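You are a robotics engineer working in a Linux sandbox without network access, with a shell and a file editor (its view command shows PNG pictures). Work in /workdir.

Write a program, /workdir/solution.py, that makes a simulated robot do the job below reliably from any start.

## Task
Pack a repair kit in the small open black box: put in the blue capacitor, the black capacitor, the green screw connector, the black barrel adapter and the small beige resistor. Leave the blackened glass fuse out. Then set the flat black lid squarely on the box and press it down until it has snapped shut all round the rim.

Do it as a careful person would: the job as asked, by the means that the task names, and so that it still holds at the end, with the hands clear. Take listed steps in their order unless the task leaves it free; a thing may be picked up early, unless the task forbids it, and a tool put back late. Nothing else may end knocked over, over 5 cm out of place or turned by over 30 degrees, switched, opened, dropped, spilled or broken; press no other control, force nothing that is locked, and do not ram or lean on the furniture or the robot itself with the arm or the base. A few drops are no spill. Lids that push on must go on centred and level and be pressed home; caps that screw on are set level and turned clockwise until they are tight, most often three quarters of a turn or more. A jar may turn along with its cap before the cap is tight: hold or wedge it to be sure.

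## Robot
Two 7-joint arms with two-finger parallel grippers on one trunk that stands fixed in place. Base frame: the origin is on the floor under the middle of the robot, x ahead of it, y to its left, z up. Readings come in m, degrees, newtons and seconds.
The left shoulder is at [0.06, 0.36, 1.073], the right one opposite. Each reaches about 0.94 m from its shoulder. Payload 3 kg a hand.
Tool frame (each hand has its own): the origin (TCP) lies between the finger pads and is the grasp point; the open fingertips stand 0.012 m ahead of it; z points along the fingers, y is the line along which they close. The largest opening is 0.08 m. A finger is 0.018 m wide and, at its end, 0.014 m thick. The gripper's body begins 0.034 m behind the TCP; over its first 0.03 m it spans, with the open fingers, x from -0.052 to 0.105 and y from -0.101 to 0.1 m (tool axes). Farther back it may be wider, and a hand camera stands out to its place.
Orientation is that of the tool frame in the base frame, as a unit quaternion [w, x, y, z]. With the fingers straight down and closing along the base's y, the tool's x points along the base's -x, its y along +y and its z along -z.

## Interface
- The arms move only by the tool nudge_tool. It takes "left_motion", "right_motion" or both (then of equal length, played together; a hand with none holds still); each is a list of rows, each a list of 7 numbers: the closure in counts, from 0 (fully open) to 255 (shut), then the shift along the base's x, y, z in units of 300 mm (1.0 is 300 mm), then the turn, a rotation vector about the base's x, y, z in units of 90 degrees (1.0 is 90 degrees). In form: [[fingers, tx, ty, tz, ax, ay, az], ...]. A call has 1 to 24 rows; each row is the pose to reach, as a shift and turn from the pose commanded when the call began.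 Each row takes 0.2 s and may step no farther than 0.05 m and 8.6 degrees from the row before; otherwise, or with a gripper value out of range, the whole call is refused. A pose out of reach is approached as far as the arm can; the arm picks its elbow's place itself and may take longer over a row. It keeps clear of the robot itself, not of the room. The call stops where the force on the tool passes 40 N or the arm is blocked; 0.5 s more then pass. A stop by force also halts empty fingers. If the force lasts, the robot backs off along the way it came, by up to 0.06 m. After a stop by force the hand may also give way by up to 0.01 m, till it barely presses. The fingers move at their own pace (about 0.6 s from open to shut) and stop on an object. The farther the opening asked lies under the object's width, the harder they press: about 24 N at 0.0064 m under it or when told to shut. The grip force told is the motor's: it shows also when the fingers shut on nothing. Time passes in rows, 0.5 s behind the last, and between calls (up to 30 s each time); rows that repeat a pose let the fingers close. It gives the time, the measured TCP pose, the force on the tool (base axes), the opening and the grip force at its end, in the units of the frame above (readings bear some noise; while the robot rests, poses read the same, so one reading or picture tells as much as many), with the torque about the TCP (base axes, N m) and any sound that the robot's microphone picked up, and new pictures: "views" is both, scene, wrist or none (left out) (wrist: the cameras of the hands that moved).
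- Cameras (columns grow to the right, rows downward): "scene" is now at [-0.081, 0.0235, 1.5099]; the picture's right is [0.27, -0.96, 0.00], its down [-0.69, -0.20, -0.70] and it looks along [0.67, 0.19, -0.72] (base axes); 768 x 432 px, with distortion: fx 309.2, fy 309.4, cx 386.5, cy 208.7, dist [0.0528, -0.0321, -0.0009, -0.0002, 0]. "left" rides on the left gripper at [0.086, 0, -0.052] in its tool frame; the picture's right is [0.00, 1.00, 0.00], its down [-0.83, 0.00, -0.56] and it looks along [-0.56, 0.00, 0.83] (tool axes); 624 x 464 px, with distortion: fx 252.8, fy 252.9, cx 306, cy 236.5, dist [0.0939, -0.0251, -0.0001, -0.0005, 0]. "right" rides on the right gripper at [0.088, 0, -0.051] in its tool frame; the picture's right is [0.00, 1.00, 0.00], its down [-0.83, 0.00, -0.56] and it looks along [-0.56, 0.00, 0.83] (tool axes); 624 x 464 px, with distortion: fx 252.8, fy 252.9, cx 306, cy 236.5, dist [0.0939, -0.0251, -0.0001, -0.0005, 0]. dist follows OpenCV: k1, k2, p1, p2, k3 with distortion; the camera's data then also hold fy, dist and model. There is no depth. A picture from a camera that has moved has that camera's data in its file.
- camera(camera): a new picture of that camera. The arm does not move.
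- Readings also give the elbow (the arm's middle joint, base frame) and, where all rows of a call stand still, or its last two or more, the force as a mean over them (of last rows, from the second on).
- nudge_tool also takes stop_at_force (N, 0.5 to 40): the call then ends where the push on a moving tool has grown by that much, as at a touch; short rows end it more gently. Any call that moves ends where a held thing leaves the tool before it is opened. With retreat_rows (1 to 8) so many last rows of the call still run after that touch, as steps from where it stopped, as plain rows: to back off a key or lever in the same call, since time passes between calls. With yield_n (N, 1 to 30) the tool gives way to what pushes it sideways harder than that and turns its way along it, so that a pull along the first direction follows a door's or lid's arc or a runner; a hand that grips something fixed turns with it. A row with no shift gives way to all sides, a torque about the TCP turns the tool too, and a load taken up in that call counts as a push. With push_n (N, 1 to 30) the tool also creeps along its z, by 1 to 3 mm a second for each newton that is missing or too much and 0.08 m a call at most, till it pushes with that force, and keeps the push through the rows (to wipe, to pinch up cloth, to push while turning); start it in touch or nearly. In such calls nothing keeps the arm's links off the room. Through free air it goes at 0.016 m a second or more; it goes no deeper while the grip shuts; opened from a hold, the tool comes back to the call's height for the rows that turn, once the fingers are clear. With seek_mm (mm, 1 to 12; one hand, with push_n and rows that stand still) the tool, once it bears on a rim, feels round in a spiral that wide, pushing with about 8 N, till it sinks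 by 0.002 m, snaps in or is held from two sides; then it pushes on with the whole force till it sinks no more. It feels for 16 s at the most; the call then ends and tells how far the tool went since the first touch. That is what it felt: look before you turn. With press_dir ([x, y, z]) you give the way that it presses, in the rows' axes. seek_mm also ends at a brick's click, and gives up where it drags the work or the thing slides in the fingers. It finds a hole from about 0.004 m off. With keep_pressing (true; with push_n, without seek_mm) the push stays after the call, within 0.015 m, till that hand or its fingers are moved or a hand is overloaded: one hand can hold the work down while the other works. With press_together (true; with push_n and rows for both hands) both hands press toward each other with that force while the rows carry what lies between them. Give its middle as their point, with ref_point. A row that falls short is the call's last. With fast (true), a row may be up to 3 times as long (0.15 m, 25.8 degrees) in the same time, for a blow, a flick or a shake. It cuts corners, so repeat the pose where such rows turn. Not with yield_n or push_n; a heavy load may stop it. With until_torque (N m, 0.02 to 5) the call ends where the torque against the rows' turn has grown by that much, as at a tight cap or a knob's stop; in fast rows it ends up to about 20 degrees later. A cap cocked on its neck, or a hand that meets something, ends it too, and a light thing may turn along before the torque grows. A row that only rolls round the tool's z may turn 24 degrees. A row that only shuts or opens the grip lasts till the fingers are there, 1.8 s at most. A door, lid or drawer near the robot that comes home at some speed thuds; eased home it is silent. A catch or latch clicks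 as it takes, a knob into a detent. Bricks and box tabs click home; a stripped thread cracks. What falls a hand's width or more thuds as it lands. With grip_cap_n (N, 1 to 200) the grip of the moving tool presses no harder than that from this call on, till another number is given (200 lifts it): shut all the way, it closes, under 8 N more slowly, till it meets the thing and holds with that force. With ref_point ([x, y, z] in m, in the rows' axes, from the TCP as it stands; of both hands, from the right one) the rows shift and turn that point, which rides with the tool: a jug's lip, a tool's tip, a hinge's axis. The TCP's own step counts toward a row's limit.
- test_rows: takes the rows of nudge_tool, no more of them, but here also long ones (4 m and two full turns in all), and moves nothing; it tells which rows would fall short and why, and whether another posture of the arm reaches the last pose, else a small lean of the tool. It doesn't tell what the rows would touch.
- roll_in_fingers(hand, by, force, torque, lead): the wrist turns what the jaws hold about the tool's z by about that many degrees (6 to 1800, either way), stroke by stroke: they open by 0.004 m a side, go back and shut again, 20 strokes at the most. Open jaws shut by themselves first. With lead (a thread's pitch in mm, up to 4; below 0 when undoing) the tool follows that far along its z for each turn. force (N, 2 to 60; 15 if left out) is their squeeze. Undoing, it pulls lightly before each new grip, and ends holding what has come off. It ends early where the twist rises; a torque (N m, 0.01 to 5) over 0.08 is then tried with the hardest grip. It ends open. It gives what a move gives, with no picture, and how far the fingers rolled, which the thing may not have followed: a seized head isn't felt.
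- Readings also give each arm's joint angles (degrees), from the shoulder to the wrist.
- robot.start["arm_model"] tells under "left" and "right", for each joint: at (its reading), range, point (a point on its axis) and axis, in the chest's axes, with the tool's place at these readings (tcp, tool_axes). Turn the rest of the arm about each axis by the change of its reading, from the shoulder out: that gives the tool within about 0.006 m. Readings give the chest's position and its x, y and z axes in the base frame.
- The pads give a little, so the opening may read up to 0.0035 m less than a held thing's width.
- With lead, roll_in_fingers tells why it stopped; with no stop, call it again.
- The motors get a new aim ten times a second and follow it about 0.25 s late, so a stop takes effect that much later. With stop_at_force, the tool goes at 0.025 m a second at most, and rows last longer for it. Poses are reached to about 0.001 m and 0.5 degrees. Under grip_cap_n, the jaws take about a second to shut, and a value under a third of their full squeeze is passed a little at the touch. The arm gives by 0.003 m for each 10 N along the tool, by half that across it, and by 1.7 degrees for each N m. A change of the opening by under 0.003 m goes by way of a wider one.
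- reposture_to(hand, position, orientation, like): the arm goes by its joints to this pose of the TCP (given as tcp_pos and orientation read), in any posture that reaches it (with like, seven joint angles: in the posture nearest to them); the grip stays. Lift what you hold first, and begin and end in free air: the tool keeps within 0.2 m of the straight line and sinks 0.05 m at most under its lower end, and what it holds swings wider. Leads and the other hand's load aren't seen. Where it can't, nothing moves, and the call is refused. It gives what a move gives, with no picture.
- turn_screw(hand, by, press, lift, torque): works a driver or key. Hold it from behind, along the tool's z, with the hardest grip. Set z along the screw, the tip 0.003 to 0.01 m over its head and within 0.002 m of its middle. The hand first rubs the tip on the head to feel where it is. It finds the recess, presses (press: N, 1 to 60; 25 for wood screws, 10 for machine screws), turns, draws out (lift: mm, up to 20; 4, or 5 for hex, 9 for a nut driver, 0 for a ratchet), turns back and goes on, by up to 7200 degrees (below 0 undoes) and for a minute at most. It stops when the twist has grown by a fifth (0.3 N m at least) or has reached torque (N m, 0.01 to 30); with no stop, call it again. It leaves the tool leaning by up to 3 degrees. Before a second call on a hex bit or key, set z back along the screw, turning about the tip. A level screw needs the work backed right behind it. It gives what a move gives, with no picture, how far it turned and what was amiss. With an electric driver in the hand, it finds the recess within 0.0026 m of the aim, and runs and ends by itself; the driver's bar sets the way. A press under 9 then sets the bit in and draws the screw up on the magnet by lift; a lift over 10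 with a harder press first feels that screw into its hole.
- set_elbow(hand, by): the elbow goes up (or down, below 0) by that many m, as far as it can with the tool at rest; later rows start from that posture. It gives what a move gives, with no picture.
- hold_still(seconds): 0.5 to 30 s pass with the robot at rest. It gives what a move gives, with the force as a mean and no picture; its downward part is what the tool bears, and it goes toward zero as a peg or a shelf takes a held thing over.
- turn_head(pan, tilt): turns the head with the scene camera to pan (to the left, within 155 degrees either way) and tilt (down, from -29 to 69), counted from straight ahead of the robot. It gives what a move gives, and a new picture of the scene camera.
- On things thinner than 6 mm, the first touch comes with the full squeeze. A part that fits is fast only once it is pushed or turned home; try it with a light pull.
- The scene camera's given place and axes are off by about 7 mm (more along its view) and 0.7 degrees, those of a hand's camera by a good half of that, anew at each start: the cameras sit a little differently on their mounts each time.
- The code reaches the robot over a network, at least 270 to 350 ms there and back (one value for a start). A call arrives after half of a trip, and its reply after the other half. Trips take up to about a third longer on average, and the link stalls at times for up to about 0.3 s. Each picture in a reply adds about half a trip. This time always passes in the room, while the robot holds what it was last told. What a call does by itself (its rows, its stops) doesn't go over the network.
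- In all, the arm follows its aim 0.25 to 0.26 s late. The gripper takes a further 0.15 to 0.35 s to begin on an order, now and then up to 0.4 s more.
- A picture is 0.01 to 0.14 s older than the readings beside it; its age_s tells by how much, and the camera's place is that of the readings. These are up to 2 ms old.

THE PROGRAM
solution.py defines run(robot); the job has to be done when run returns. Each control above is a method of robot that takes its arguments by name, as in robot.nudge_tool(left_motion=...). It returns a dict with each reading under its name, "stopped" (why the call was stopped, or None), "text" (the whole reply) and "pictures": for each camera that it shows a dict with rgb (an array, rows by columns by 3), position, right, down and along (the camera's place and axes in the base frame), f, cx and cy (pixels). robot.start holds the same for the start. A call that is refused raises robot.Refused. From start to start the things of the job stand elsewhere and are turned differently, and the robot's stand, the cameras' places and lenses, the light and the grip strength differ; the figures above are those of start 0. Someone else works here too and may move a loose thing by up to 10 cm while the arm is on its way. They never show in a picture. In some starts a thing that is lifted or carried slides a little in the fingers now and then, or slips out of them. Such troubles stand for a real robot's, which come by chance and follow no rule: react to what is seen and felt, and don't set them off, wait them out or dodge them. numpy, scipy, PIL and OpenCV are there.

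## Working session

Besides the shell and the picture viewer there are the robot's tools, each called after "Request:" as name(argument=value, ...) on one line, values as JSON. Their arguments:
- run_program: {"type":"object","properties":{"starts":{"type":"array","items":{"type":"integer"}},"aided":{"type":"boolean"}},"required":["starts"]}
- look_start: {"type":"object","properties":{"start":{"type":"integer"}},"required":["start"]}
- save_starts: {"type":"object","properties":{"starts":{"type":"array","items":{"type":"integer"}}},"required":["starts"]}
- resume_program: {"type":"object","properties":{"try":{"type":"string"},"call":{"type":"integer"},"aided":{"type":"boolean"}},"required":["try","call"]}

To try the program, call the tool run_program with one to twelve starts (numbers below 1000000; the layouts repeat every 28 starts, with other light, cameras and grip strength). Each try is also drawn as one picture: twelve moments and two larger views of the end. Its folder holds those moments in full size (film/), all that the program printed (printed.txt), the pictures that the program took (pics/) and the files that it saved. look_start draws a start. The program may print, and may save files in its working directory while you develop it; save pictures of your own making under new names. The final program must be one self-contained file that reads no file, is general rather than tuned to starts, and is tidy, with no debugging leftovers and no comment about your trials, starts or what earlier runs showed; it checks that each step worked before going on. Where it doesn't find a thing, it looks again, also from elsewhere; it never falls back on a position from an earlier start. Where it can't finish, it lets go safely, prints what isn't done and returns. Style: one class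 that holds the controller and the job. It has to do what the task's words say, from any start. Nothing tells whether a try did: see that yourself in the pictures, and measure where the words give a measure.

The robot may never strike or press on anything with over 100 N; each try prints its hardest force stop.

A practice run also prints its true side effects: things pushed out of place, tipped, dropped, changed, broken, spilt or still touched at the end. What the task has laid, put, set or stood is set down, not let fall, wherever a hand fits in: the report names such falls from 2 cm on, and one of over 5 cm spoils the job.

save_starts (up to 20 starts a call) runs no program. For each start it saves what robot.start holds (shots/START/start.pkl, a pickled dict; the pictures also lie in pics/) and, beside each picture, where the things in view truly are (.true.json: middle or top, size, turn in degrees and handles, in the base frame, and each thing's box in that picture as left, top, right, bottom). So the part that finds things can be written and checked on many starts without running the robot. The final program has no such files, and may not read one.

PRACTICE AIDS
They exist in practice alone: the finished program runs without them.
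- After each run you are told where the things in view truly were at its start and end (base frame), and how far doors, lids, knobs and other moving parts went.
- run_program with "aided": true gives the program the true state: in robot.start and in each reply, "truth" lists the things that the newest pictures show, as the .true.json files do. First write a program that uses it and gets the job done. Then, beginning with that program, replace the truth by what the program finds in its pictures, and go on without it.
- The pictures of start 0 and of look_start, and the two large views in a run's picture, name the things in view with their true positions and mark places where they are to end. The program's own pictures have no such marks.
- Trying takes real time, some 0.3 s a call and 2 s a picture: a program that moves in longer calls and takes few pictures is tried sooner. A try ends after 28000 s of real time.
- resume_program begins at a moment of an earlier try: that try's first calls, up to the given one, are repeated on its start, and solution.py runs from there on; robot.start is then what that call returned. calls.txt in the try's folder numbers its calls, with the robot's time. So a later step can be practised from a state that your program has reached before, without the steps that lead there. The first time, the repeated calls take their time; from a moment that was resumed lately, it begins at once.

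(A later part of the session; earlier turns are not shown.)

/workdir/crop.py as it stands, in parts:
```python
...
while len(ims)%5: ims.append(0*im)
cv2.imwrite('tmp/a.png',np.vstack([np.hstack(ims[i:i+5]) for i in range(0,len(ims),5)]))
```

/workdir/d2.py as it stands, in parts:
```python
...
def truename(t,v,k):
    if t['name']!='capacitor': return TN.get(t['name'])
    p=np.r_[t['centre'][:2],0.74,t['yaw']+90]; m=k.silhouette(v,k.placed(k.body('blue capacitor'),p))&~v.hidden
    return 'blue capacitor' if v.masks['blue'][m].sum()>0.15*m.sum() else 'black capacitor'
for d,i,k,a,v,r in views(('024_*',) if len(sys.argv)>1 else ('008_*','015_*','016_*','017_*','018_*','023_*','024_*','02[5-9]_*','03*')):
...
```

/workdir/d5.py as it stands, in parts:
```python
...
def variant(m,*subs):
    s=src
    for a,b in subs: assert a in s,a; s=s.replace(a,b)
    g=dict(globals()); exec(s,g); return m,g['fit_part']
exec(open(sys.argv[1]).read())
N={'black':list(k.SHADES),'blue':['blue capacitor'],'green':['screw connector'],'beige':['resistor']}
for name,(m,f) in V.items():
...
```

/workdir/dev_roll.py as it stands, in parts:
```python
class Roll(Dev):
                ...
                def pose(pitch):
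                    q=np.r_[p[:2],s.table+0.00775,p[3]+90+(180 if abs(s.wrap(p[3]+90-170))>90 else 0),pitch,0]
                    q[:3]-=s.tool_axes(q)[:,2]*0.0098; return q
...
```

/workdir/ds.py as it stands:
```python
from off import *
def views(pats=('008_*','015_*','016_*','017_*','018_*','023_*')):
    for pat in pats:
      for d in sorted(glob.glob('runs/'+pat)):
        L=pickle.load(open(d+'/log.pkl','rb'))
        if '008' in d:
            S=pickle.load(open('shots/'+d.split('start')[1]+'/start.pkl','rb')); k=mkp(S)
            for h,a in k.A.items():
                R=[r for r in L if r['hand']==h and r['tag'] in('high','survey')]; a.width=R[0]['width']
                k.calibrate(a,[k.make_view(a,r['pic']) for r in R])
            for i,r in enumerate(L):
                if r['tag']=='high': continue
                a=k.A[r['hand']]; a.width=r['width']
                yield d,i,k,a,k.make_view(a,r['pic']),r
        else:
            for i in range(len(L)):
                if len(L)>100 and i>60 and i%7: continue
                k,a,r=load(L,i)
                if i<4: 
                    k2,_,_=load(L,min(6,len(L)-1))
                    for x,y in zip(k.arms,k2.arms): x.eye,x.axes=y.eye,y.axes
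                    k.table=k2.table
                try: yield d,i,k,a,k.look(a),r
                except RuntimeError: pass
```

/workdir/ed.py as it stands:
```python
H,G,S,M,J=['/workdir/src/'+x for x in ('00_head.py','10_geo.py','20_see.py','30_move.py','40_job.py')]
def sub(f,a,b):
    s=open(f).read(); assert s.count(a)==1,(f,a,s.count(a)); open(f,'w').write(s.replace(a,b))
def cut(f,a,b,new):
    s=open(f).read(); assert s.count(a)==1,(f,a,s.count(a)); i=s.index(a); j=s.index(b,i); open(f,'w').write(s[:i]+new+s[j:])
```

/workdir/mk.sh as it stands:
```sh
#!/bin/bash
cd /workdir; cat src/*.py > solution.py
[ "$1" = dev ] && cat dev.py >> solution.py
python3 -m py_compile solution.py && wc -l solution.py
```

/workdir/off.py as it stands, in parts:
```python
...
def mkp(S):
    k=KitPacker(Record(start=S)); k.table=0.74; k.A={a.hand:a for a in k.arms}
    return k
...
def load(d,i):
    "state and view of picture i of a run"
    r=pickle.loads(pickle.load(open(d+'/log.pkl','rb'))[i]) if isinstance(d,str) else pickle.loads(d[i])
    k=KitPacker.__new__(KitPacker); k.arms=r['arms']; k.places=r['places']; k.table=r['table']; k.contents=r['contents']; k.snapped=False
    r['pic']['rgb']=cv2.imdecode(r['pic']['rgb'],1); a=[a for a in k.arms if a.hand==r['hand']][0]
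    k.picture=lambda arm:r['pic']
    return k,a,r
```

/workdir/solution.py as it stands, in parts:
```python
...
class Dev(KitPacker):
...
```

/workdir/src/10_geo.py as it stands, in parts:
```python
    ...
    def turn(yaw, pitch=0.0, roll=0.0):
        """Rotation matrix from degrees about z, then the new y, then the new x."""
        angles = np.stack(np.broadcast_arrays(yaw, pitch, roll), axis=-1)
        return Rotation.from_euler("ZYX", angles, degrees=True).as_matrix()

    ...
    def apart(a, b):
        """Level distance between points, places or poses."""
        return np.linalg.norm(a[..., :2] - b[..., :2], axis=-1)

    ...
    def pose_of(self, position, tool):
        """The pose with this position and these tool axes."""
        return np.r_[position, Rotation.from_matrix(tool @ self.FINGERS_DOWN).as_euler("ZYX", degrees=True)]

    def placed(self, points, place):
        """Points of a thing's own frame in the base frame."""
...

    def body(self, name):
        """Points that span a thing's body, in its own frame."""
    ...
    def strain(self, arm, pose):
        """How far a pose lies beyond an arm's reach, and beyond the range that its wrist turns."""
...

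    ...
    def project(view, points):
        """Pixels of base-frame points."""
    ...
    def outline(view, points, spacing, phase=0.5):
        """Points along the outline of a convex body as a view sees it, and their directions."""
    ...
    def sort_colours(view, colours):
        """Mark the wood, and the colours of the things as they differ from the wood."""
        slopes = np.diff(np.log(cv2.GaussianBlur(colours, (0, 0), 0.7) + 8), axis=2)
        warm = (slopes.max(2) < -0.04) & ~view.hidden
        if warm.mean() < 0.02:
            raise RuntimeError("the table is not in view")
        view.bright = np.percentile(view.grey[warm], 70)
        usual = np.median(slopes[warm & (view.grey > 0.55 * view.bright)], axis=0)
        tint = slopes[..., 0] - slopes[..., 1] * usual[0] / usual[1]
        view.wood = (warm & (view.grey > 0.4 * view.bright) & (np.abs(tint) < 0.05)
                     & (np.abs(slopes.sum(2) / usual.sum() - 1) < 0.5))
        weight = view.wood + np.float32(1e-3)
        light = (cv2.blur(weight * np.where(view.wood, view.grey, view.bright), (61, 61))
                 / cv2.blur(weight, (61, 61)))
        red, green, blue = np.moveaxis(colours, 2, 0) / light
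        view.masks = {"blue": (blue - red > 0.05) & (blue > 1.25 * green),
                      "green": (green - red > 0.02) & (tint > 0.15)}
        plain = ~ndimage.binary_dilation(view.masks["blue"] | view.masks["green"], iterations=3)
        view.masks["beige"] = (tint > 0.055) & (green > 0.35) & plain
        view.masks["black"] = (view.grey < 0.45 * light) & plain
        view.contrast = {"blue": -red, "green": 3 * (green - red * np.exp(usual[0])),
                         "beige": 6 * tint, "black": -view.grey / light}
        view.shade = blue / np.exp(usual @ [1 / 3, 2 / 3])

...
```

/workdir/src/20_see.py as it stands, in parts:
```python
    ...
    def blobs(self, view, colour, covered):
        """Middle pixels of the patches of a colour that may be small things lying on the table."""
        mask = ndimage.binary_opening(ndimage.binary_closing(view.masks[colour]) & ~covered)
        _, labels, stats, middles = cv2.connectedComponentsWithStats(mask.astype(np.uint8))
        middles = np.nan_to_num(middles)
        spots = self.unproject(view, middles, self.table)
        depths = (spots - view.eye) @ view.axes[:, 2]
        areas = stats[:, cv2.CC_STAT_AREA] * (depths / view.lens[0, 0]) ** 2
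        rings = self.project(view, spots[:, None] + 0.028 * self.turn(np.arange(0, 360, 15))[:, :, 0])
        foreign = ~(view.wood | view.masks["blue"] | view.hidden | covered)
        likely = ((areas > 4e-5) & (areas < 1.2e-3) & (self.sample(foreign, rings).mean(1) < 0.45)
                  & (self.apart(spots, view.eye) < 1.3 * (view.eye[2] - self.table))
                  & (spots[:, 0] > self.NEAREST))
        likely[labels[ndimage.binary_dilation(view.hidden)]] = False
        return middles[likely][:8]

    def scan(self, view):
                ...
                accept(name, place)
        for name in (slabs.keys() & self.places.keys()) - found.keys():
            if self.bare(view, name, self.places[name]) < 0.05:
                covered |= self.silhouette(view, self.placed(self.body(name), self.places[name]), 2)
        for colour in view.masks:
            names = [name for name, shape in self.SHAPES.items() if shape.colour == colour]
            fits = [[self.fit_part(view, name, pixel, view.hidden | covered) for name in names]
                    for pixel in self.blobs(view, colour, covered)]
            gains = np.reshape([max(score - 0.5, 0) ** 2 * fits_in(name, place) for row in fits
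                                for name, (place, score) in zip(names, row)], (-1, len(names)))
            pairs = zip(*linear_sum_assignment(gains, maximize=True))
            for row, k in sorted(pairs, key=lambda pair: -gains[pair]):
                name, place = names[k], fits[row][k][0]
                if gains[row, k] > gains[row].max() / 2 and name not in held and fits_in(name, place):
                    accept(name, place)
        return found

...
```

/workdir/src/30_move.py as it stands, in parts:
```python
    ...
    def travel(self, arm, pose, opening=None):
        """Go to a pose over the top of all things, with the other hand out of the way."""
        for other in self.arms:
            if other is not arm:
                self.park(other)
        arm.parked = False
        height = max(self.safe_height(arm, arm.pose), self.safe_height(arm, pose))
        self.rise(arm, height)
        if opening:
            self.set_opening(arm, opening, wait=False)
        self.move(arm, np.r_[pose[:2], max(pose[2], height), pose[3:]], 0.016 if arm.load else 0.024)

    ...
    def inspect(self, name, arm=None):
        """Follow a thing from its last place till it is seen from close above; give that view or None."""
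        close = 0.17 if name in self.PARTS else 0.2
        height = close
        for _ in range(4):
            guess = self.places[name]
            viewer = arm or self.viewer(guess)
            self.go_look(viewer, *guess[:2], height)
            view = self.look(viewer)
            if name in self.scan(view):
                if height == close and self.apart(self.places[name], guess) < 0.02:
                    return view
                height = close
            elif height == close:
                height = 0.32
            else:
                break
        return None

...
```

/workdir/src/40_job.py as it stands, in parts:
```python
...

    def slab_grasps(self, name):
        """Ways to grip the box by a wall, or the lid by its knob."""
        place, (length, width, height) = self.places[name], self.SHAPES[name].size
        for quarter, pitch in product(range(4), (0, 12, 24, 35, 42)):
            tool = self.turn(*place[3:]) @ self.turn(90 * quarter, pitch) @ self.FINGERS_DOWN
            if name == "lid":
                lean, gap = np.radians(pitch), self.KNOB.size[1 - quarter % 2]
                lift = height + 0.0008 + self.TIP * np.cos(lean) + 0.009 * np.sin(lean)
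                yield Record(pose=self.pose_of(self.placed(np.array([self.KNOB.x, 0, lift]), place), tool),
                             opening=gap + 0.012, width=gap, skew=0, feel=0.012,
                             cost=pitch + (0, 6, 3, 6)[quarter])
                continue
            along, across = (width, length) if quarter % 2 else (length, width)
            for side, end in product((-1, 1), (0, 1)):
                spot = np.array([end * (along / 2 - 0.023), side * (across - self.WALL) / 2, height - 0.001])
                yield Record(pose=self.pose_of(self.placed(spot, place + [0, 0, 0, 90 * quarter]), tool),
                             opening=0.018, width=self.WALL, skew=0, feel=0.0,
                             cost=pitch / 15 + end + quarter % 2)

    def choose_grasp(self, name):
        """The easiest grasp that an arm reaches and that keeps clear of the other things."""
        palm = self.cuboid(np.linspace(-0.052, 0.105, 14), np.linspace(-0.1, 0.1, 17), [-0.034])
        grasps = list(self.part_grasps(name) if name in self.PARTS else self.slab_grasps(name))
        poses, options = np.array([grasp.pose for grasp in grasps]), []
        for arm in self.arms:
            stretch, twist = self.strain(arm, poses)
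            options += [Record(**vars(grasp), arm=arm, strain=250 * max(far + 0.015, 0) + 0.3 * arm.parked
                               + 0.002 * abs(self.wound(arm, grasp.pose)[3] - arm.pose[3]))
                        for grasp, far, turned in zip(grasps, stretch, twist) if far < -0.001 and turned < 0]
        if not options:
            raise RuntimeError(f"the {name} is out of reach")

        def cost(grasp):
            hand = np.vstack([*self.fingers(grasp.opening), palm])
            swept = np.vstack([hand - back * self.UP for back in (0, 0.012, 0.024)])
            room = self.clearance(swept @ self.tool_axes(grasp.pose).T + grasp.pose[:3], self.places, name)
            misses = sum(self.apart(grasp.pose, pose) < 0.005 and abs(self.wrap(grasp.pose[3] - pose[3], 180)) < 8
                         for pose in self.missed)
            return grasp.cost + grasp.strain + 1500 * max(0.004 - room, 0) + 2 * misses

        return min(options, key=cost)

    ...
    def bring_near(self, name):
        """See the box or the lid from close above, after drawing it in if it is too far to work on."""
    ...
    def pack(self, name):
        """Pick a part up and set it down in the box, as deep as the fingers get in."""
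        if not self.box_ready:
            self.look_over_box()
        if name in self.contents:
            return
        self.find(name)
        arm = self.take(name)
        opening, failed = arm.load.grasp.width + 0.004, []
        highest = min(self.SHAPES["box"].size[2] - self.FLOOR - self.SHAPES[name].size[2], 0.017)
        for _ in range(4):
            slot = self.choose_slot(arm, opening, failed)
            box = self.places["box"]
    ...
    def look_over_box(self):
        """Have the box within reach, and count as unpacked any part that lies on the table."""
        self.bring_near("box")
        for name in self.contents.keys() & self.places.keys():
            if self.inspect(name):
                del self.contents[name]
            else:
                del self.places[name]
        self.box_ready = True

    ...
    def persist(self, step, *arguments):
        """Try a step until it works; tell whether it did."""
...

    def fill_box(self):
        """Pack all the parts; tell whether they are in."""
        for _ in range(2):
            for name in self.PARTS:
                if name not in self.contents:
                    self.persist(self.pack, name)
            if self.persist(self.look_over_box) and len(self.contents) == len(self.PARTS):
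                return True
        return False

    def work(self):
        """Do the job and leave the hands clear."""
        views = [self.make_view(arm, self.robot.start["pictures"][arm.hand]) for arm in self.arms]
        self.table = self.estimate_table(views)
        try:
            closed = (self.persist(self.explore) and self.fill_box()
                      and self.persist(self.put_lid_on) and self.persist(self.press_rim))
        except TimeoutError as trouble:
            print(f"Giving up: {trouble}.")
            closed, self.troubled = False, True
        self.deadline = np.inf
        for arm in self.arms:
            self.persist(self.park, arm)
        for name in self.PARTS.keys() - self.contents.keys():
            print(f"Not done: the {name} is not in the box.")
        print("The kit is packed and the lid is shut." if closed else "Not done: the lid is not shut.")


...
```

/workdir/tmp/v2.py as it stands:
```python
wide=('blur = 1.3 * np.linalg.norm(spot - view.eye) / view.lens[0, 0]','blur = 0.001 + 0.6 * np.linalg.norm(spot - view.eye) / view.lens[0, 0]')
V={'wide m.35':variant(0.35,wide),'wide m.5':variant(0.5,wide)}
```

```bash
cd /workdir && cat > tmp/v3.py <<'E'
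wide=('blur = 1.3 * np.linalg.norm(spot - view.eye) / view.lens[0, 0]','blur = 0.001 + 0.6 * np.linalg.norm(spot - view.eye) / view.lens[0, 0]')
m,f=variant(0.35,wide); V={}; ims=[]
for o in O:
    if o['colour']=='black' and o['lab']=='capacitor':
        v=o['v']; c=-(v.R.astype(np.float32)-m*v.B.astype(np.float32))/(1-m); v.contrast={'black':c}
        fits=[f(k,v,x,o['px'],v.unk) for x in k.SHADES]; sc=np.array([x[1] for x in fits])
        if sc[0]<0.56 or sc[0]<sc[1:].max()+0.03:
            print(len(ims),o['d'][5:],o['i'],np.round(sc,2),round(o['off'],2),round(o['h'],2),end=' | ')
            im=np.zeros((180,180),np.uint8); q=np.clip(-c*200,0,255); im[:q.shape[0],:q.shape[1]]=q; im=cv2.cvtColor(im,8)
            cv2.polylines(im,[np.int32(k.project(v,k.outline(v,k.placed(k.body('black capacitor'),fits[0][0]),0.002)[0]))],True,(0,0,255)); cv2.circle(im,tuple(np.int32(o['px'])),1,(0,255,0))
            x,y=np.int32(o['px']); im=np.pad(im,((50,50),(50,50),(0,0)))[y:y+100,x:x+100].copy(); cv2.putText(im,str(len(ims)),(1,12),0,0.4,(0,255,255)); ims.append(im)
while len(ims)%10: ims.append(0*im)
cv2.imwrite('tmp/a.png',cv2.resize(np.vstack([np.hstack(ims[i:i+10]) for i in range(0,len(ims),10)]),None,fx=1.5,fy=1.5))
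E
python3 d5.py tmp/v3.py
```

```text
0 008_start11 1 [0.48 0.24 0.44] 0.23 0.33 | 1 008_start5 1 [0.48 0.17 0.46] 0.28 0.33 | 2 017_start24 7 [0.45 0.19 0.52] 0.01 0.11 | 3 023_start0 4 [0.44 0.25 0.41] 0.14 0.27 | 4 023_start13 9 [0.55 0.14 0.51] 0.01 0.11 | 5 023_start13 17 [0.42 0.24 0.3 ] 0.11 0.17 | 6 023_start16 5 [0.55 0.32 0.54] 0.25 0.3 | 7 023_start16 6 [0.42 0.04 0.48] 0.19 0.2 | 8 023_start19 7 [0.47 0.22 0.53] 0.01 0.12 | 9 023_start19 7 [0.53 0.34 0.56] 0.0 0.12 | 10 024_start22 17 [0.51 0.36 0.2 ] 0.12 0.3 | 11 024_start22 18 [0.55 0.38 0.33] 0.11 0.3 | 12 025_start10 6 [0.52 0.32 0.44] 0.07 0.15 | 13 025_start2 5 [0.45 0.08 0.46] 0.16 0.2 | 14 025_start2 17 [0.38 0.48 0.35] 0.08 0.17 | 15 025_start3 7 [0.45 0.21 0.52] 0.01 0.11 | 16 025_start5 9 [0.47 0.22 0.52] 0.02 0.11 | 17 025_start7 5 [0.43 0.1  0.46] 0.16 0.2 | 18 025_start7 14 [0.4  0.34 0.36] 0.1 0.17 | 19 025_start8 7 [0.48 0.2  0.53] 0.01 0.11 | 20 025_start9 4 [0.37 0.12 0.35] 0.18 0.27 | 
```

View /workdir/tmp/a.png

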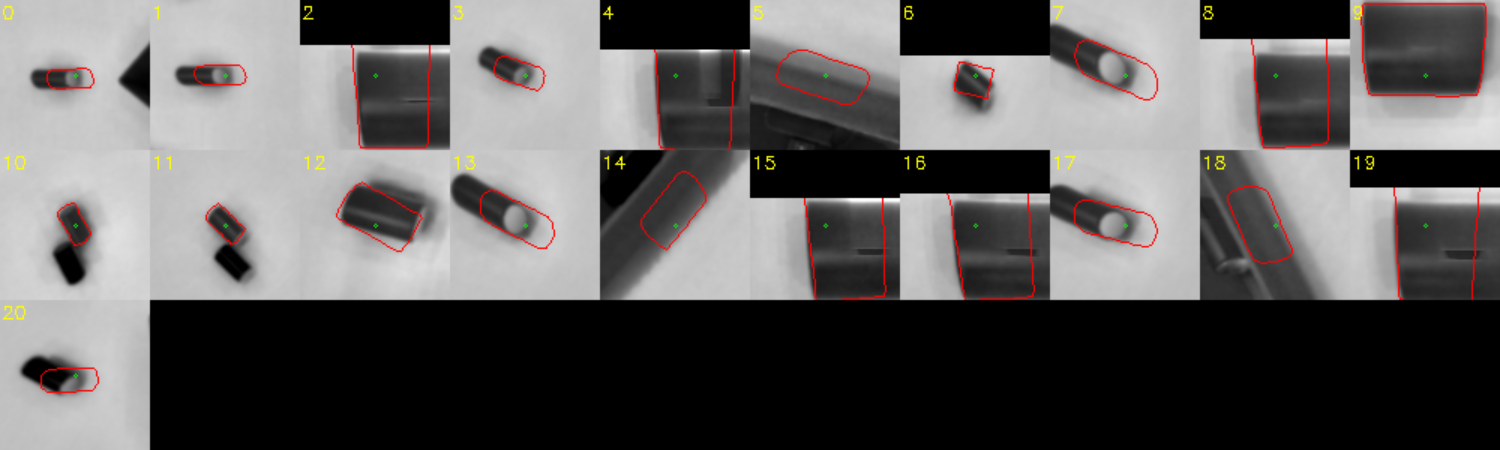

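```bash
cd /workdir && python3 - <<'E'
from ed import *
sub(S,'blur = 1.3 * np.linalg.norm(spot - view.eye) / view.lens[0, 0]','blur = 0.001 + 0.6 * np.linalg.norm(spot - view.eye) / view.lens[0, 0]')
sub(G,'"black": -view.grey / light}','"black": 0.75 * blue - 1.25 * red}')
sub(S,'max(score - 0.5, 0)','max(score - 0.54, 0)')
sub(S,'& (spots[:, 0] > self.NEAREST))','& (depths > 0.095) & (spots[:, 0] > self.NEAREST))')
sub(M,'if height == close and self.apart(self.places[name], guess) < 0.02:','if self.apart(self.places[name], guess) < 0.02:')
sub(M,'''Follow a thing from its last place till it is seen from close above; give that view or None.''','''Follow a thing from its last place till it is seen from right above; give that view or None.''')
s=open('ds.py').read()
s=s.replace("if len(L)>100 and i>60 and i%7: continue","if len(L)>60 and i>30 and i%13: continue")
open('ds.py','w').write(s)
E
python3 d2.py
```

```text
barrel adapter 229 [1.8 7.2 0. ]
black capacitor 266 [2.3 2.6 3. ]
blue capacitor 172 [2.3 3.6 3. ]
box 404 [2.2 2.3 0.5]
fuse 190 [2.6 6.6 3. ]
lid 355 [2.2 2.5 0.4]
resistor 187 [2.7 3.4 6. ]
screw connector 188 [ 2.3  3.6 11. ]
748 7 Counter({('fuse', 'blackened fuse'): 3, ('fuse', 'small resistor'): 2, ('fuse', 'screw connector'): 1, ('fuse', 'capacitor'): 1})
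008_start11 9 fuse [0.5, 0.27] screw connector 55
023_start16 4 fuse [0.88, -0.09] blackened fuse 12
023_start16 5 fuse [0.89, -0.09] blackened fuse 14
023_start16 8 fuse [0.72, 0.24] small resistor 10
023_start19 7 fuse [0.78, 0.14] capacitor 5
023_start7 11 fuse [0.92, 0.25] small resistor 4
025_start6 6 fuse [0.93, -0.1] blackened fuse 15
0.5115071135614974
```

```bash
cd /workdir && python3 - <<'E'
from ed import *
sub(M,'0.016 if arm.load else 0.024','0.013 if arm.load else 0.024')
sub(J,'''        def cost(grasp):
            hand =''','''        others = {other: place for other, place in self.places.items()
                  if self.apart(place, self.places[name]) > 0.011}

        def cost(grasp):
            hand =''')
sub(J,'''        if not options:
            raise RuntimeError(f"the {name} is out of reach")

        others''','''        if not options:
            raise RuntimeError(f"the {name} is out of reach")
        others''')
sub(J,'grasp.pose[:3], self.places, name)','grasp.pose[:3], others)')
E
./mk.sh dev
```

```text
1185 solution.py
```

Request:
run_program(starts=[6,11,12,14,15,17,18,20,21,23], aided=true)

```text
start 6: the program ran to its end; ended at 280 s after 129 calls; force stops 0; side effects: none; picture: runs/026_start6/film.png
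truly, at the start (base frame, m): capacitor middle [0.75, 0.137, 0.748], turned 0.0 degrees; project box middle [0.614, -0.092, 0.756], turned -41.0 degrees; capacitor middle [0.84, 0.138, 0.748], turned 0.0 degrees; screw connector middle [0.823, -0.041, 0.745], turned 2.0 degrees; barrel adapter middle [0.71, -0.088, 0.746], turned 0.0 degrees; small resistor middle [0.583, 0.295, 0.744], turned -39.0 degrees; project box lid middle [0.8, -0.17, 0.744], turned 0.0 degrees
truly, at the end (base frame, m): capacitor middle [0.607, -0.107, 0.752], turned 49.0 degrees; project box middle [0.615, -0.089, 0.756], turned -41.0 degrees; capacitor middle [0.626, -0.084, 0.752], turned 48.0 degrees; screw connector middle [0.617, -0.096, 0.752], turned -113.0 degrees; barrel adapter middle [0.602, -0.078, 0.751], turned 48.0 degrees; small resistor middle [0.637, -0.107, 0.748], turned -42.0 degrees; project box lid middle [0.615, -0.089, 0.778], turned -42.0 degrees; microfibre cloth middle [0.811, 0.471, 0.743]
The kit is packed and the lid is shut.
clock 280 cpu 19 pics 28

start 11: the program ran to its end; ended at 235 s after 198 calls; force stops 0; side effects: none; picture: runs/026_start11/film.png
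truly, at the start (base frame, m): capacitor middle [0.7, 0.137, 0.748], turned 0.0 degrees; project box middle [0.801, 0.018, 0.756], turned -41.0 degrees; capacitor middle [0.79, 0.138, 0.748], turned 0.0 degrees; screw connector middle [0.53, 0.224, 0.745], turned -70.0 degrees; barrel adapter middle [0.66, -0.088, 0.746], turned 0.0 degrees; small resistor middle [0.709, 0.19, 0.744], turned 48.0 degrees; project box lid middle [0.75, -0.17, 0.744], turned 0.0 degrees; microfibre cloth middle [0.761, 0.471, 0.743]
truly, at the end (base frame, m): capacitor middle [0.7, 0.137, 0.748], turned 0.0 degrees; project box middle [0.886, -0.001, 0.756], turned -40.0 degrees; capacitor middle [0.79, 0.138, 0.748], turned 0.0 degrees; screw connector middle [0.53, 0.224, 0.745], turned -70.0 degrees; barrel adapter middle [0.66, -0.088, 0.746], turned 0.0 degrees; small resistor middle [0.709, 0.19, 0.744], turned 48.0 degrees; microfibre cloth middle [0.761, 0.471, 0.743]; project box lid middle [0.75, -0.17, 0.744], turned 0.0 degrees
Setback: the box is out of reach.
Setback: the box is out of reach.
Setback: the box is out of reach.
Setback: the box is out of reach.
Setback: the box is out of reach.
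Setback: the box is out of reach.
Setback: the box is out of reach.
Setback: the box is out of reach.
Setback: the box is out of reach.
Setback: the box is out of reach.
Setback: the box is out of reach.
Setback: the box is out of reach.
Setback: the box is out of reach.
Setback: the box is out of reach.
Setback: the box is out of reach.
Setback: the box is out of reach.
Setback: the box is out of reach.
Setback: the box is out of reach.
Setback: the box is out of reach.
Setback: the box is out of reach.
Setback: the box is out of reach.
Setback: the box is out of reach.
Setback: the box is out of reach.
Setback: the box is out of reach.
Setback: the box is out of reach.
Setback: the box is out of reach.
Setback: the box is out of reach.
Setback: the box is out of reach.
Setback: the box is out of reach.
Setback: the box is out of reach.
Setback: the box is out of reach.
Setback: the box is out of reach.
Setback: the box is out of reach.
Setback: the box is out of reach.
Setback: the box is out of reach.
Setback: the box is out of reach.
Setback: the box is out of reach.
Setback: the box is out of reach.
Setback: the box is out of reach.
Setback: the box is out of reach.
Setback: the box is out of reach.
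Setback: the box is out of reach.
Setback: the box is out of reach.
Setback: the box is out of reach.
Setback: the box is out of reach.
Setback: the box is out of reach.
Setback: the box is out of reach.
Setback: the box is out of reach.
Setback: the box is out of reach.
Setback: the box is out of reach.
Setback: the box is out of reach.
Setback: the box is out of reach.
Setback: the box is out of reach.
Setback: the box is out of reach.
Setback: the box is out of reach.
Setback: the box is out of reach.
Setback: the box is out of reach.
Setback: the box is out of reach.
Setback: the box is out of reach.
Setback: the box is out of reach.
Not done: the black capacitor is not in the box.
Not done: the blue capacitor is not in the box.
Not done: the resistor is not in the box.
Not done: the screw connector is not in the box.
Not done: the barrel adapter is not in the box.
Not done: the lid is not shut.
clock 235 cpu 39 pics 65

start 12: the program ran to its end; ended at 325 s after 142 calls; force stops 0; side effects: none; picture: runs/026_start12/film.png
truly, at the start (base frame, m): capacitor middle [0.7, 0.087, 0.748], turned 0.0 degrees; project box middle [0.812, -0.025, 0.756], turned -172.0 degrees; capacitor middle [0.79, 0.088, 0.748], turned 0.0 degrees; screw connector middle [0.609, 0.222, 0.745], turned -39.0 degrees; barrel adapter middle [0.66, -0.138, 0.746], turned 0.0 degrees; small resistor middle [0.778, 0.202, 0.744], turned -71.0 degrees; project box lid middle [0.75, -0.22, 0.744], turned 0.0 degrees; microfibre cloth middle [0.761, 0.421, 0.743]; blackened fuse middle [0.88, -0.13, 0.743], turned 0.0 degrees
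truly, at the end (base frame, m): capacitor middle [0.717, 0.016, 0.752], turned -79.0 degrees; project box middle [0.724, -0.003, 0.756], turned -170.0 degrees; capacitor middle [0.726, -0.016, 0.752], turned 101.0 degrees; screw connector middle [0.719, -0.002, 0.749], turned -77.0 degrees; barrel adapter middle [0.741, 0.005, 0.751], turned 103.0 degrees; small resistor middle [0.697, -0.007, 0.748], turned 9.0 degrees; microfibre cloth middle [0.761, 0.421, 0.743]
Setback: the box is no longer where it was.
The kit is packed and the lid is shut.
clock 325 cpu 22 pics 31

start 14: the program ran to its end; ended at 301 s after 140 calls; force stops 0; side effects: none; picture: runs/026_start14/film.png
truly, at the start (base frame, m): capacitor middle [0.7, 0.137, 0.748], turned 0.0 degrees; project box middle [0.578, 0.028, 0.756], turned 108.0 degrees; capacitor middle [0.79, 0.138, 0.748], turned 0.0 degrees; screw connector middle [0.777, 0.025, 0.745], turned 0.0 degrees; barrel adapter middle [0.66, -0.088, 0.746], turned 0.0 degrees; small resistor middle [0.537, 0.201, 0.744], turned 0.0 degrees; project box lid middle [0.75, -0.17, 0.744], turned 0.0 degrees; blackened fuse middle [0.88, -0.08, 0.743], turned 0.0 degrees; microfibre cloth middle [0.761, 0.471, 0.743]
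truly, at the end (base frame, m): capacitor middle [0.563, 0.025, 0.752], turned 18.0 degrees; project box middle [0.579, 0.03, 0.756], turned 108.0 degrees; capacitor middle [0.601, 0.036, 0.752], turned -161.0 degrees; screw connector middle [0.581, 0.028, 0.749], turned 18.0 degrees; barrel adapter middle [0.576, 0.045, 0.755], turned 26.0 degrees; small resistor middle [0.587, 0.005, 0.748], turned 109.0 degrees; microfibre cloth middle [0.761, 0.471, 0.743]; project box lid middle [0.579, 0.03, 0.778], turned 107.0 degrees
The kit is packed and the lid is shut.
clock 301 cpu 18 pics 30

start 15: the program ran to its end; ended at 320 s after 148 calls; force stops 0; side effects: none; picture: runs/026_start15/film.png
truly, at the start (base frame, m): capacitor middle [0.7, 0.137, 0.748], turned 0.0 degrees; project box middle [0.753, 0.057, 0.756], turned 95.0 degrees; capacitor middle [0.79, 0.138, 0.748], turned 0.0 degrees; screw connector middle [0.6, 0.264, 0.745], turned 119.0 degrees; barrel adapter middle [0.66, -0.088, 0.746], turned 0.0 degrees; small resistor middle [0.541, 0.35, 0.744], turned -66.0 degrees; project box lid middle [0.75, -0.17, 0.744], turned 0.0 degrees; blackened fuse middle [0.88, -0.08, 0.743], turned 0.0 degrees; microfibre cloth middle [0.761, 0.471, 0.743]
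truly, at the end (base frame, m): capacitor middle [0.695, 0.032, 0.752], turned 5.0 degrees; project box middle [0.714, 0.04, 0.756], turned 95.0 degrees; capacitor middle [0.736, 0.037, 0.752], turned 6.0 degrees; screw connector middle [0.715, 0.034, 0.749], turned -174.0 degrees; barrel adapter middle [0.712, 0.056, 0.754], turned 11.0 degrees; small resistor middle [0.72, 0.012, 0.748], turned -84.0 degrees; microfibre cloth middle [0.761, 0.471, 0.743]
The kit is packed and the lid is shut.
clock 319 cpu 22 pics 31

start 17: the program ran to its end; ended at 292 s after 131 calls; force stops 0; side effects: none; picture: runs/026_start17/film.png
truly, at the start (base frame, m): capacitor middle [0.75, 0.187, 0.748], turned 0.0 degrees; project box middle [0.603, -0.005, 0.756], turned 171.0 degrees; capacitor middle [0.84, 0.188, 0.748], turned 0.0 degrees; screw connector middle [0.658, -0.101, 0.745], turned 177.0 degrees; barrel adapter middle [0.71, -0.038, 0.746], turned 0.0 degrees; small resistor middle [0.668, 0.186, 0.744], turned 163.0 degrees; project box lid middle [0.8, -0.12, 0.744], turned 0.0 degrees; blackened fuse middle [0.93, -0.03, 0.743], turned 0.0 degrees
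truly, at the end (base frame, m): capacitor middle [0.603, -0.029, 0.752], turned 82.0 degrees; project box middle [0.601, -0.007, 0.756], turned 171.0 degrees; capacitor middle [0.606, 0.0, 0.752], turned -95.0 degrees; screw connector middle [0.604, -0.016, 0.749], turned 172.0 degrees; barrel adapter middle [0.575, -0.002, 0.751], turned -100.0 degrees; small resistor middle [0.63, -0.011, 0.748], turned -170.0 degrees; microfibre cloth middle [0.811, 0.521, 0.743]; project box lid middle [0.601, -0.007, 0.778], turned -8.0 degrees
Setback: the screw connector is no longer where it was.
The kit is packed and the lid is shut.
clock 292 cpu 22 pics 31

start 18: the program ran to its end; ended at 291 s after 137 calls; force stops 0; side effects: none; picture: runs/026_start18/film.png
truly, at the start (base frame, m): capacitor middle [0.7, 0.137, 0.748], turned 0.0 degrees; project box middle [0.769, 0.033, 0.756], turned -13.0 degrees; capacitor middle [0.79, 0.138, 0.748], turned 0.0 degrees; screw connector middle [0.695, -0.054, 0.745], turned -19.0 degrees; barrel adapter middle [0.66, -0.088, 0.746], turned 0.0 degrees; small resistor middle [0.799, 0.234, 0.744], turned -166.0 degrees; project box lid middle [0.75, -0.17, 0.744], turned 0.0 degrees; blackened fuse middle [0.88, -0.08, 0.743], turned 0.0 degrees
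truly, at the end (base frame, m): capacitor middle [0.713, 0.006, 0.752], turned 77.0 degrees; project box middle [0.711, 0.023, 0.756], turned -13.0 degrees; capacitor middle [0.717, 0.043, 0.752], turned -104.0 degrees; screw connector middle [0.715, 0.025, 0.749], turned 77.0 degrees; barrel adapter middle [0.689, 0.022, 0.751], turned -15.0 degrees; small resistor middle [0.736, 0.016, 0.748], turned 167.0 degrees; microfibre cloth middle [0.761, 0.471, 0.743]
The kit is packed and the lid is shut.
clock 291 cpu 20 pics 29

start 20: the program ran to its end; ended at 291 s after 135 calls; force stops 0; side effects: none; picture: runs/026_start20/film.png
truly, at the start (base frame, m): capacitor middle [0.75, 0.087, 0.748], turned 0.0 degrees; project box middle [0.617, 0.026, 0.756], turned -39.0 degrees; capacitor middle [0.84, 0.088, 0.748], turned 0.0 degrees; screw connector middle [0.704, -0.046, 0.745], turned 174.0 degrees; barrel adapter middle [0.71, -0.138, 0.746], turned 0.0 degrees; small resistor middle [0.644, 0.218, 0.744], turned -8.0 degrees; project box lid middle [0.8, -0.22, 0.744], turned 0.0 degrees
truly, at the end (base frame, m): capacitor middle [0.609, 0.016, 0.752], turned 51.0 degrees; project box middle [0.618, 0.029, 0.756], turned -39.0 degrees; capacitor middle [0.63, 0.039, 0.752], turned 132.0 degrees; screw connector middle [0.603, 0.045, 0.749], turned 48.0 degrees; barrel adapter middle [0.606, 0.036, 0.76], turned 50.0 degrees; small resistor middle [0.638, 0.012, 0.748], turned -38.0 degrees; microfibre cloth middle [0.811, 0.421, 0.743]; project box lid middle [0.618, 0.029, 0.778], turned -40.0 degrees
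Setback: the black capacitor has been moved.
The kit is packed and the lid is shut.
clock 291 cpu 22 pics 30

start 21: the program ran to its end; ended at 314 s after 144 calls; force stops 0; side effects: none; picture: runs/026_start21/film.png
truly, at the start (base frame, m): capacitor middle [0.7, 0.187, 0.748], turned 0.0 degrees; project box middle [0.758, 0.1, 0.756], turned -56.0 degrees; capacitor middle [0.79, 0.188, 0.748], turned 0.0 degrees; screw connector middle [0.755, -0.045, 0.745], turned -76.0 degrees; barrel adapter middle [0.66, -0.038, 0.746], turned 0.0 degrees; small resistor middle [0.557, 0.304, 0.744], turned -131.0 degrees; project box lid middle [0.75, -0.12, 0.744], turned 0.0 degrees; microfibre cloth middle [0.761, 0.521, 0.743]
truly, at the end (base frame, m): capacitor middle [0.638, 0.078, 0.752], turned 33.0 degrees; project box middle [0.654, 0.089, 0.756], turned -57.0 degrees; capacitor middle [0.673, 0.097, 0.752], turned 33.0 degrees; screw connector middle [0.656, 0.085, 0.749], turned 33.0 degrees; barrel adapter middle [0.644, 0.104, 0.754], turned 29.0 degrees; small resistor middle [0.669, 0.066, 0.748], turned -57.0 degrees; microfibre cloth middle [0.761, 0.521, 0.743]; project box lid middle [0.654, 0.089, 0.778], turned -57.0 degrees
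Setback: the lid has slipped out.
The kit is packed and the lid is shut.
clock 314 cpu 20 pics 31

start 23: the program ran to its end; ended at 276 s after 131 calls; force stops 0; side effects: none; picture: runs/026_start23/film.png
truly, at the start (base frame, m): capacitor middle [0.75, 0.187, 0.748], turned 0.0 degrees; project box middle [0.717, 0.043, 0.756], turned 179.0 degrees; capacitor middle [0.84, 0.188, 0.748], turned 0.0 degrees; screw connector middle [0.682, 0.301, 0.745], turned -105.0 degrees; barrel adapter middle [0.71, -0.038, 0.746], turned 0.0 degrees; small resistor middle [0.768, 0.226, 0.744], turned 178.0 degrees; project box lid middle [0.8, -0.12, 0.744], turned 0.0 degrees; microfibre cloth middle [0.811, 0.521, 0.743]; blackened fuse middle [0.93, -0.03, 0.743], turned 0.0 degrees
truly, at the end (base frame, m): capacitor middle [0.676, 0.076, 0.752], turned 2.0 degrees; project box middle [0.684, 0.06, 0.756], turned -178.0 degrees; capacitor middle [0.679, 0.039, 0.752], turned 92.0 degrees; screw connector middle [0.679, 0.054, 0.752], turned 56.0 degrees; barrel adapter middle [0.702, 0.06, 0.75], turned -96.0 degrees; small resistor middle [0.657, 0.058, 0.748], turned -179.0 degrees; microfibre cloth middle [0.811, 0.521, 0.743]; project box lid middle [0.684, 0.06, 0.778], turned 1.0 degrees
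The kit is packed and the lid is shut.
clock 276 cpu 18 pics 28
```

```bash
cd /workdir && cat > cov.py <<'E'
from off import *
k=mkp(pickle.load(open('shots/11/start.pkl','rb')))
for name in ('box','lid','resistor','blue capacitor'):
  print(name)
  for x in (0.84,0.86,0.88,0.90,0.92,0.94,0.96):
    row=[]
    for y in (0,0.05,0.1,0.2,0.3):
        ok=0
        for yaw in range(0,180,9):
            k.places={name:np.array([x,y,0.74,yaw])}
            P=np.array([g.pose for g in (k.part_grasps if name in k.PARTS else k.slab_grasps)(name)])
            ok+=any(((s<-0.001)&(t<0)).any() for s,t in (k.strain(a,P) for a in k.arms))
        row.append(ok*5)
    print('  ',x,row)
  if len(sys.argv)>1: break
print(k.arms[0].shoulder)
E
python3 cov.py 1; python3 - <<'E'
from ed import *
cut(J,'    def slab_grasps','    def choose_grasp','''    def slab_grasps(self, name):
        """Ways to grip the box by a wall, or the lid by its knob, and aslant if need be."""
        place, (length, width, height) = self.places[name], self.SHAPES[name].size
        for quarter, pitch, skew in product(range(4), (0, 12, 24, 35, 42), (0, 14, -14, 28, -28)):
            tool = self.turn(*place[3:]) @ self.turn(90 * quarter + skew, pitch) @ self.FINGERS_DOWN
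            slack = 0.012 + 0.02 * np.sin(np.radians(abs(skew)))
            if name == "lid":
                lean, gap = np.radians(pitch), self.KNOB.size[1 - quarter % 2]
                lift = height + 0.0008 + self.TIP * np.cos(lean) + 0.009 * np.sin(lean)
                yield Record(pose=self.pose_of(self.placed(np.array([self.KNOB.x, 0, lift]), place), tool),
                             opening=gap + slack, width=gap, skew=skew, feel=0.012,
                             cost=pitch + 4 * abs(skew) + (0, 6, 3, 6)[quarter])
                continue
            along, across = (width, length) if quarter % 2 else (length, width)
            for side, end in product((-1, 1), (0, 1)):
                spot = np.array([end * (along / 2 - 0.023), side * (across - self.WALL) / 2, height - 0.001])
                yield Record(pose=self.pose_of(self.placed(spot, place + [0, 0, 0, 90 * quarter]), tool),
                             opening=0.006 + slack, width=self.WALL, skew=skew, feel=0.0,
                             cost=pitch / 15 + abs(skew) / 2 + end + quarter % 2)

''')
sub(J,'''        if not self.box_ready:
            self.look_over_box()
        if name in self.contents:''','''        self.look_over_box()
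        if name in self.contents:''')
sub(J,'''        if not self.box_ready:
            self.look_over_box()
        self.bring_near("lid")''','''        self.look_over_box()
        self.bring_near("lid")''')
sub(J,'''        self.bring_near("box")
        for name in self.contents.keys()''','''        if self.box_ready:
            return
        self.bring_near("box")
        for name in self.contents.keys()''')
cut(J,'    def fill_box','    def work','''    def fill_box(self):
        """Pack all the parts; tell whether they are in."""
        for _ in range(2):
            for name in self.PARTS:
                if not self.persist(self.look_over_box):
                    return False
                self.persist(self.pack, name)
            self.box_ready = False
            if self.persist(self.look_over_box) and len(self.contents) == len(self.PARTS):
                return True
        return False

''')
E
python3 cov.py
```

```text
box
   0.84 [100, 100, 100, 100, 100]
   0.86 [100, 100, 100, 100, 100]
   0.88 [90, 85, 95, 100, 100]
   0.9 [60, 75, 90, 100, 100]
   0.92 [0, 45, 80, 90, 100]
   0.94 [0, 0, 25, 80, 90]
   0.96 [0, 0, 0, 45, 70]
[ 0.0601 -0.36    1.0732]
box
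   0.84 [100, 100, 100, 100, 100]
   0.86 [100, 100, 100, 100, 100]
   0.88 [100, 100, 100, 100, 100]
   0.9 [100, 100, 100, 100, 100]
   0.92 [20, 85, 100, 100, 100]
   0.94 [0, 0, 75, 100, 100]
   0.96 [0, 0, 0, 85, 100]
lid
   0.84 [100, 100, 100, 100, 100]
   0.86 [80, 100, 100, 100, 100]
   0.88 [55, 55, 100, 100, 100]
   0.9 [0, 30, 55, 100, 100]
   0.92 [0, 0, 25, 65, 100]
   0.94 [0, 0, 0, 40, 60]
   0.96 [0, 0, 0, 0, 25]
resistor
   0.84 [100, 100, 100, 100, 100]
   0.86 [75, 90, 100, 100, 100]
   0.88 [75, 70, 85, 100, 100]
   0.9 [0, 60, 65, 95, 100]
   0.92 [0, 0, 50, 70, 85]
   0.94 [0, 0, 0, 55, 65]
   0.96 [0, 0, 0, 0, 0]
blue capacitor
   0.84 [100, 100, 100, 100, 100]
   0.86 [100, 100, 100, 100, 100]
   0.88 [95, 100, 100, 100, 100]
   0.9 [0, 75, 90, 100, 100]
   0.92 [0, 0, 55, 100, 100]
   0.94 [0, 0, 0, 70, 90]
   0.96 [0, 0, 0, 0, 0]
[ 0.0601 -0.36    1.0732]
```

```bash
cd /workdir && cat dev_fall.py; grep -v pose_for runs/026_start11/trace.txt | cut -c1-140 | head -12; sed -n 1,32p runs/026_start11/calls.txt | cut -c1-70 | tail -14
```

```text
class Fall(Dev):
    DROPS=[(0.06,0,0),(0.02,0.012,8),(0.01,-0.05,15),(0.075,0.04,-20),(0.004,0.0,0),(0.11,-0.02,10)]
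    def press_lid_on(s,arm,offset):
        if not s.DROPS: return super().press_lid_on(arm,offset)
        dx,dy,a=s.DROPS.pop(0); box=s.places['box']
        seat=s.pose_for(arm,box+[0,0,0.033,0]); p=seat+np.r_[s.turn(seat[3])@[dx,dy,0],a,0,0]
        s.travel(arm,p); load=arm.load; arm.load=None; s.set_opening(arm,0.036); s.move(arm,arm.pose+0.015*s.RISE); s.set_opening(arm,0); arm.load=load; s.say('DROPPED',dx,dy,a); s.note_fall(arm); raise RuntimeError('dropped on purpose')
def run(robot):
    r=pickle.loads(pickle.load(open('/workdir/runs/017_start24/log.pkl','rb'))[21])
    d=Fall.__new__(Fall); d.robot=robot; d.arms=r['arms']; d.places=r['places']; d.table=r['table']; d.contents=r['contents']; d.clock=r['clock']; d.deadline=3000
    d.missed=[]; d.fallen=None; d.troubled=d.snapped=d.box_ready=False; d.ATTEMPTS=9
    try: print(d.persist(d.put_lid_on) and d.persist(d.press_rim))
    except Exception: print(traceback.format_exc()[-1500:])
    pickle.dump(d.LOG,open('log.pkl','wb')); open('trace.txt','w').write('\n'.join(d.OUT)+'\n')
10 calib right True [-4.746, -1.7131, -2.0579]
22   call [] stopped in row 6 (right hand): the force 3 [0.7257, -0.0776, 0.7524, 172.6619, 0.2434, 0.214] [-0.3, -0.8, 1.0] 0.0207
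26   call [] stopped in row 10 (right hand): the forc 2.5 [0.7255, -0.0777, 0.7523, 172.6619, 0.2434, 0.214] [0.6, -1.0, 0.0] 0.0207
26 table 0.7544 0.74
26   scan 2 lid:e-0.5,-0.9,0.0 fuse:e-0.5,2.5,0.0 barre:e-0.9,4.4,0.0 [3, 60, 26, 78, -31, 48, -133]
26   scan 2 lid:e0.1,-0.9,0.0 box:e-85.1,18.5,-0.2 blue :e-0.2,-0.6,0.0 fuse:e0.1,-4.5,-3.0 [3, 60, 26, 78, -31, 48, -133]
42 calib left True [-1.5205, 1.6036, 0.9101]
42   scan 4 box:e1.7,-1.6,-0.4 blue :e0.8,-0.7,0.0 screw:e-1.5,-0.7,25.0 resis:e0.7,-1.3,-3.0 fuse:e1.9,-6.6,0.0 black:e1.2,-1.7,0.0 barre:e
42   scan 4 box:e0.8,-1.7,-0.4 blue :e0.3,-0.9,-3.0 resis:e-0.3,-0.7,-3.0 fuse:e1.3,-6.5,-3.0 black:e0.6,-3.0,0.0 barre:e0.4,3.4,0.0 [21, 47
47   scan 5 box:e-0.3,-1.9,-0.4 lid:e-0.5,-2.7,0.3 fuse:e0.2,-6.2,0.0 [15, 67, 18, 55, -53, 35, -121]
47 RECOVER
47 release left None [0.8451, -0.0029, 0.8499, -178.5743, 34.189, -0.041]
19 47.3 s camera
20 49.0 s nudge_tool
21 50.0 s nudge_tool
22 50.3 s camera
23 52.0 s nudge_tool
24 53.0 s nudge_tool
25 53.4 s camera
26 55.1 s nudge_tool
27 56.1 s nudge_tool
28 56.5 s camera
29 58.1 s nudge_tool
30 59.2 s nudge_tool
31 59.5 s camera
32 61.2 s nudge_tool
```

```bash
cd /workdir && cat > dev_res.py <<'E'

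def run(robot):
    r=pickle.loads(pickle.load(open('/workdir/runs/%s/log.pkl'%RUN,'rb'))[IDX])
    d=Dev.__new__(Dev); d.robot=robot; d.arms=r['arms']; d.places=r['places']; d.table=r['table']; d.contents=r['contents']; d.clock=r['clock']; d.deadline=d.clock+600
    d.missed=[]; d.fallen=None; d.troubled=d.snapped=d.box_ready=False
    try: print(eval(WHAT))
    except Exception: print(traceback.format_exc()[-1500:])
    pickle.dump(d.LOG,open('log.pkl','wb')); open('trace.txt','w').write('\n'.join(d.OUT)+'\n')
E
./mk.sh dev; echo "RUN,IDX,WHAT='026_start11',5,'d.persist(d.look_over_box)'" >> solution.py; cat dev_res.py >> solution.py
```

```text
1188 solution.py
```

Request:
resume_program(try="026_start11", call=19, aided=true)

```text
start 11: the program ran to its end; ended at 68 s after 14 calls; force stops 0; side effects: none; picture: runs/027_start11/film.png
truly, at the start (base frame, m): capacitor middle [0.7, 0.137, 0.748], turned 0.0 degrees; project box middle [0.801, 0.018, 0.756], turned -41.0 degrees; capacitor middle [0.79, 0.138, 0.748], turned 0.0 degrees; screw connector middle [0.53, 0.224, 0.745], turned -70.0 degrees; barrel adapter middle [0.66, -0.088, 0.746], turned 0.0 degrees; small resistor middle [0.709, 0.19, 0.744], turned 48.0 degrees; project box lid middle [0.75, -0.17, 0.744], turned 0.0 degrees; microfibre cloth middle [0.761, 0.471, 0.743]
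truly, at the end (base frame, m): capacitor middle [0.7, 0.137, 0.748], turned 0.0 degrees; project box middle [0.72, 0.012, 0.756], turned -26.0 degrees; capacitor middle [0.79, 0.138, 0.748], turned 0.0 degrees; screw connector middle [0.53, 0.224, 0.745], turned -70.0 degrees; barrel adapter middle [0.66, -0.088, 0.746], turned 0.0 degrees; small resistor middle [0.709, 0.19, 0.744], turned 48.0 degrees; project box lid middle [0.75, -0.17, 0.744], turned 0.0 degrees; blackened fuse middle [0.88, -0.08, 0.743], turned 0.0 degrees
True
```

```bash
cd /workdir && cut -c1-170 runs/027*/trace.txt; ./mk.sh dev
```

```text
46   scan 0 box:e-0.0,-1.8,-0.4 lid:e-0.2,-2.7,0.3 fuse:e0.5,-6.5,0.0 [15, 68, 19, 54, -53, 35, -122]
46 grasp box left [0.8446, -0.0103, 0.772, 153.649, 35.0, 0.0] skew 14 open 0.0228 w 0.0025
49   scan 1 box:e-0.8,-1.8,-0.3 lid:e-1.1,-3.9,-0.0 fuse:e-0.1,-6.6,0.0 [5, 72, 29, 62, -54, 19, -152]
54 took box 0.0026 [-0.5036, 0.6831, -0.5]
61   call [] stopped in row 6 (left hand): the force  3 [0.6814, -0.0047, 0.7716, -206.2296, 35.2133, 0.2932] [-0.2, 0.3, -0.4] 0.0026
61 release left box [0.6814, -0.0047, 0.7716, -206.2296, 35.2133, 0.2932]
67   scan 2 lid:e1.4,-2.5,0.0 box:e0.5,-1.5,-0.2 blue :e0.2,0.3,0.0 resis:e0.8,0.7,-3.0 black:e0.8,-2.4,0.0 barre:e0.3,3.3,0.0 [34, 48, 4, 81, -47, 53, -70]
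1188 solution.py
```

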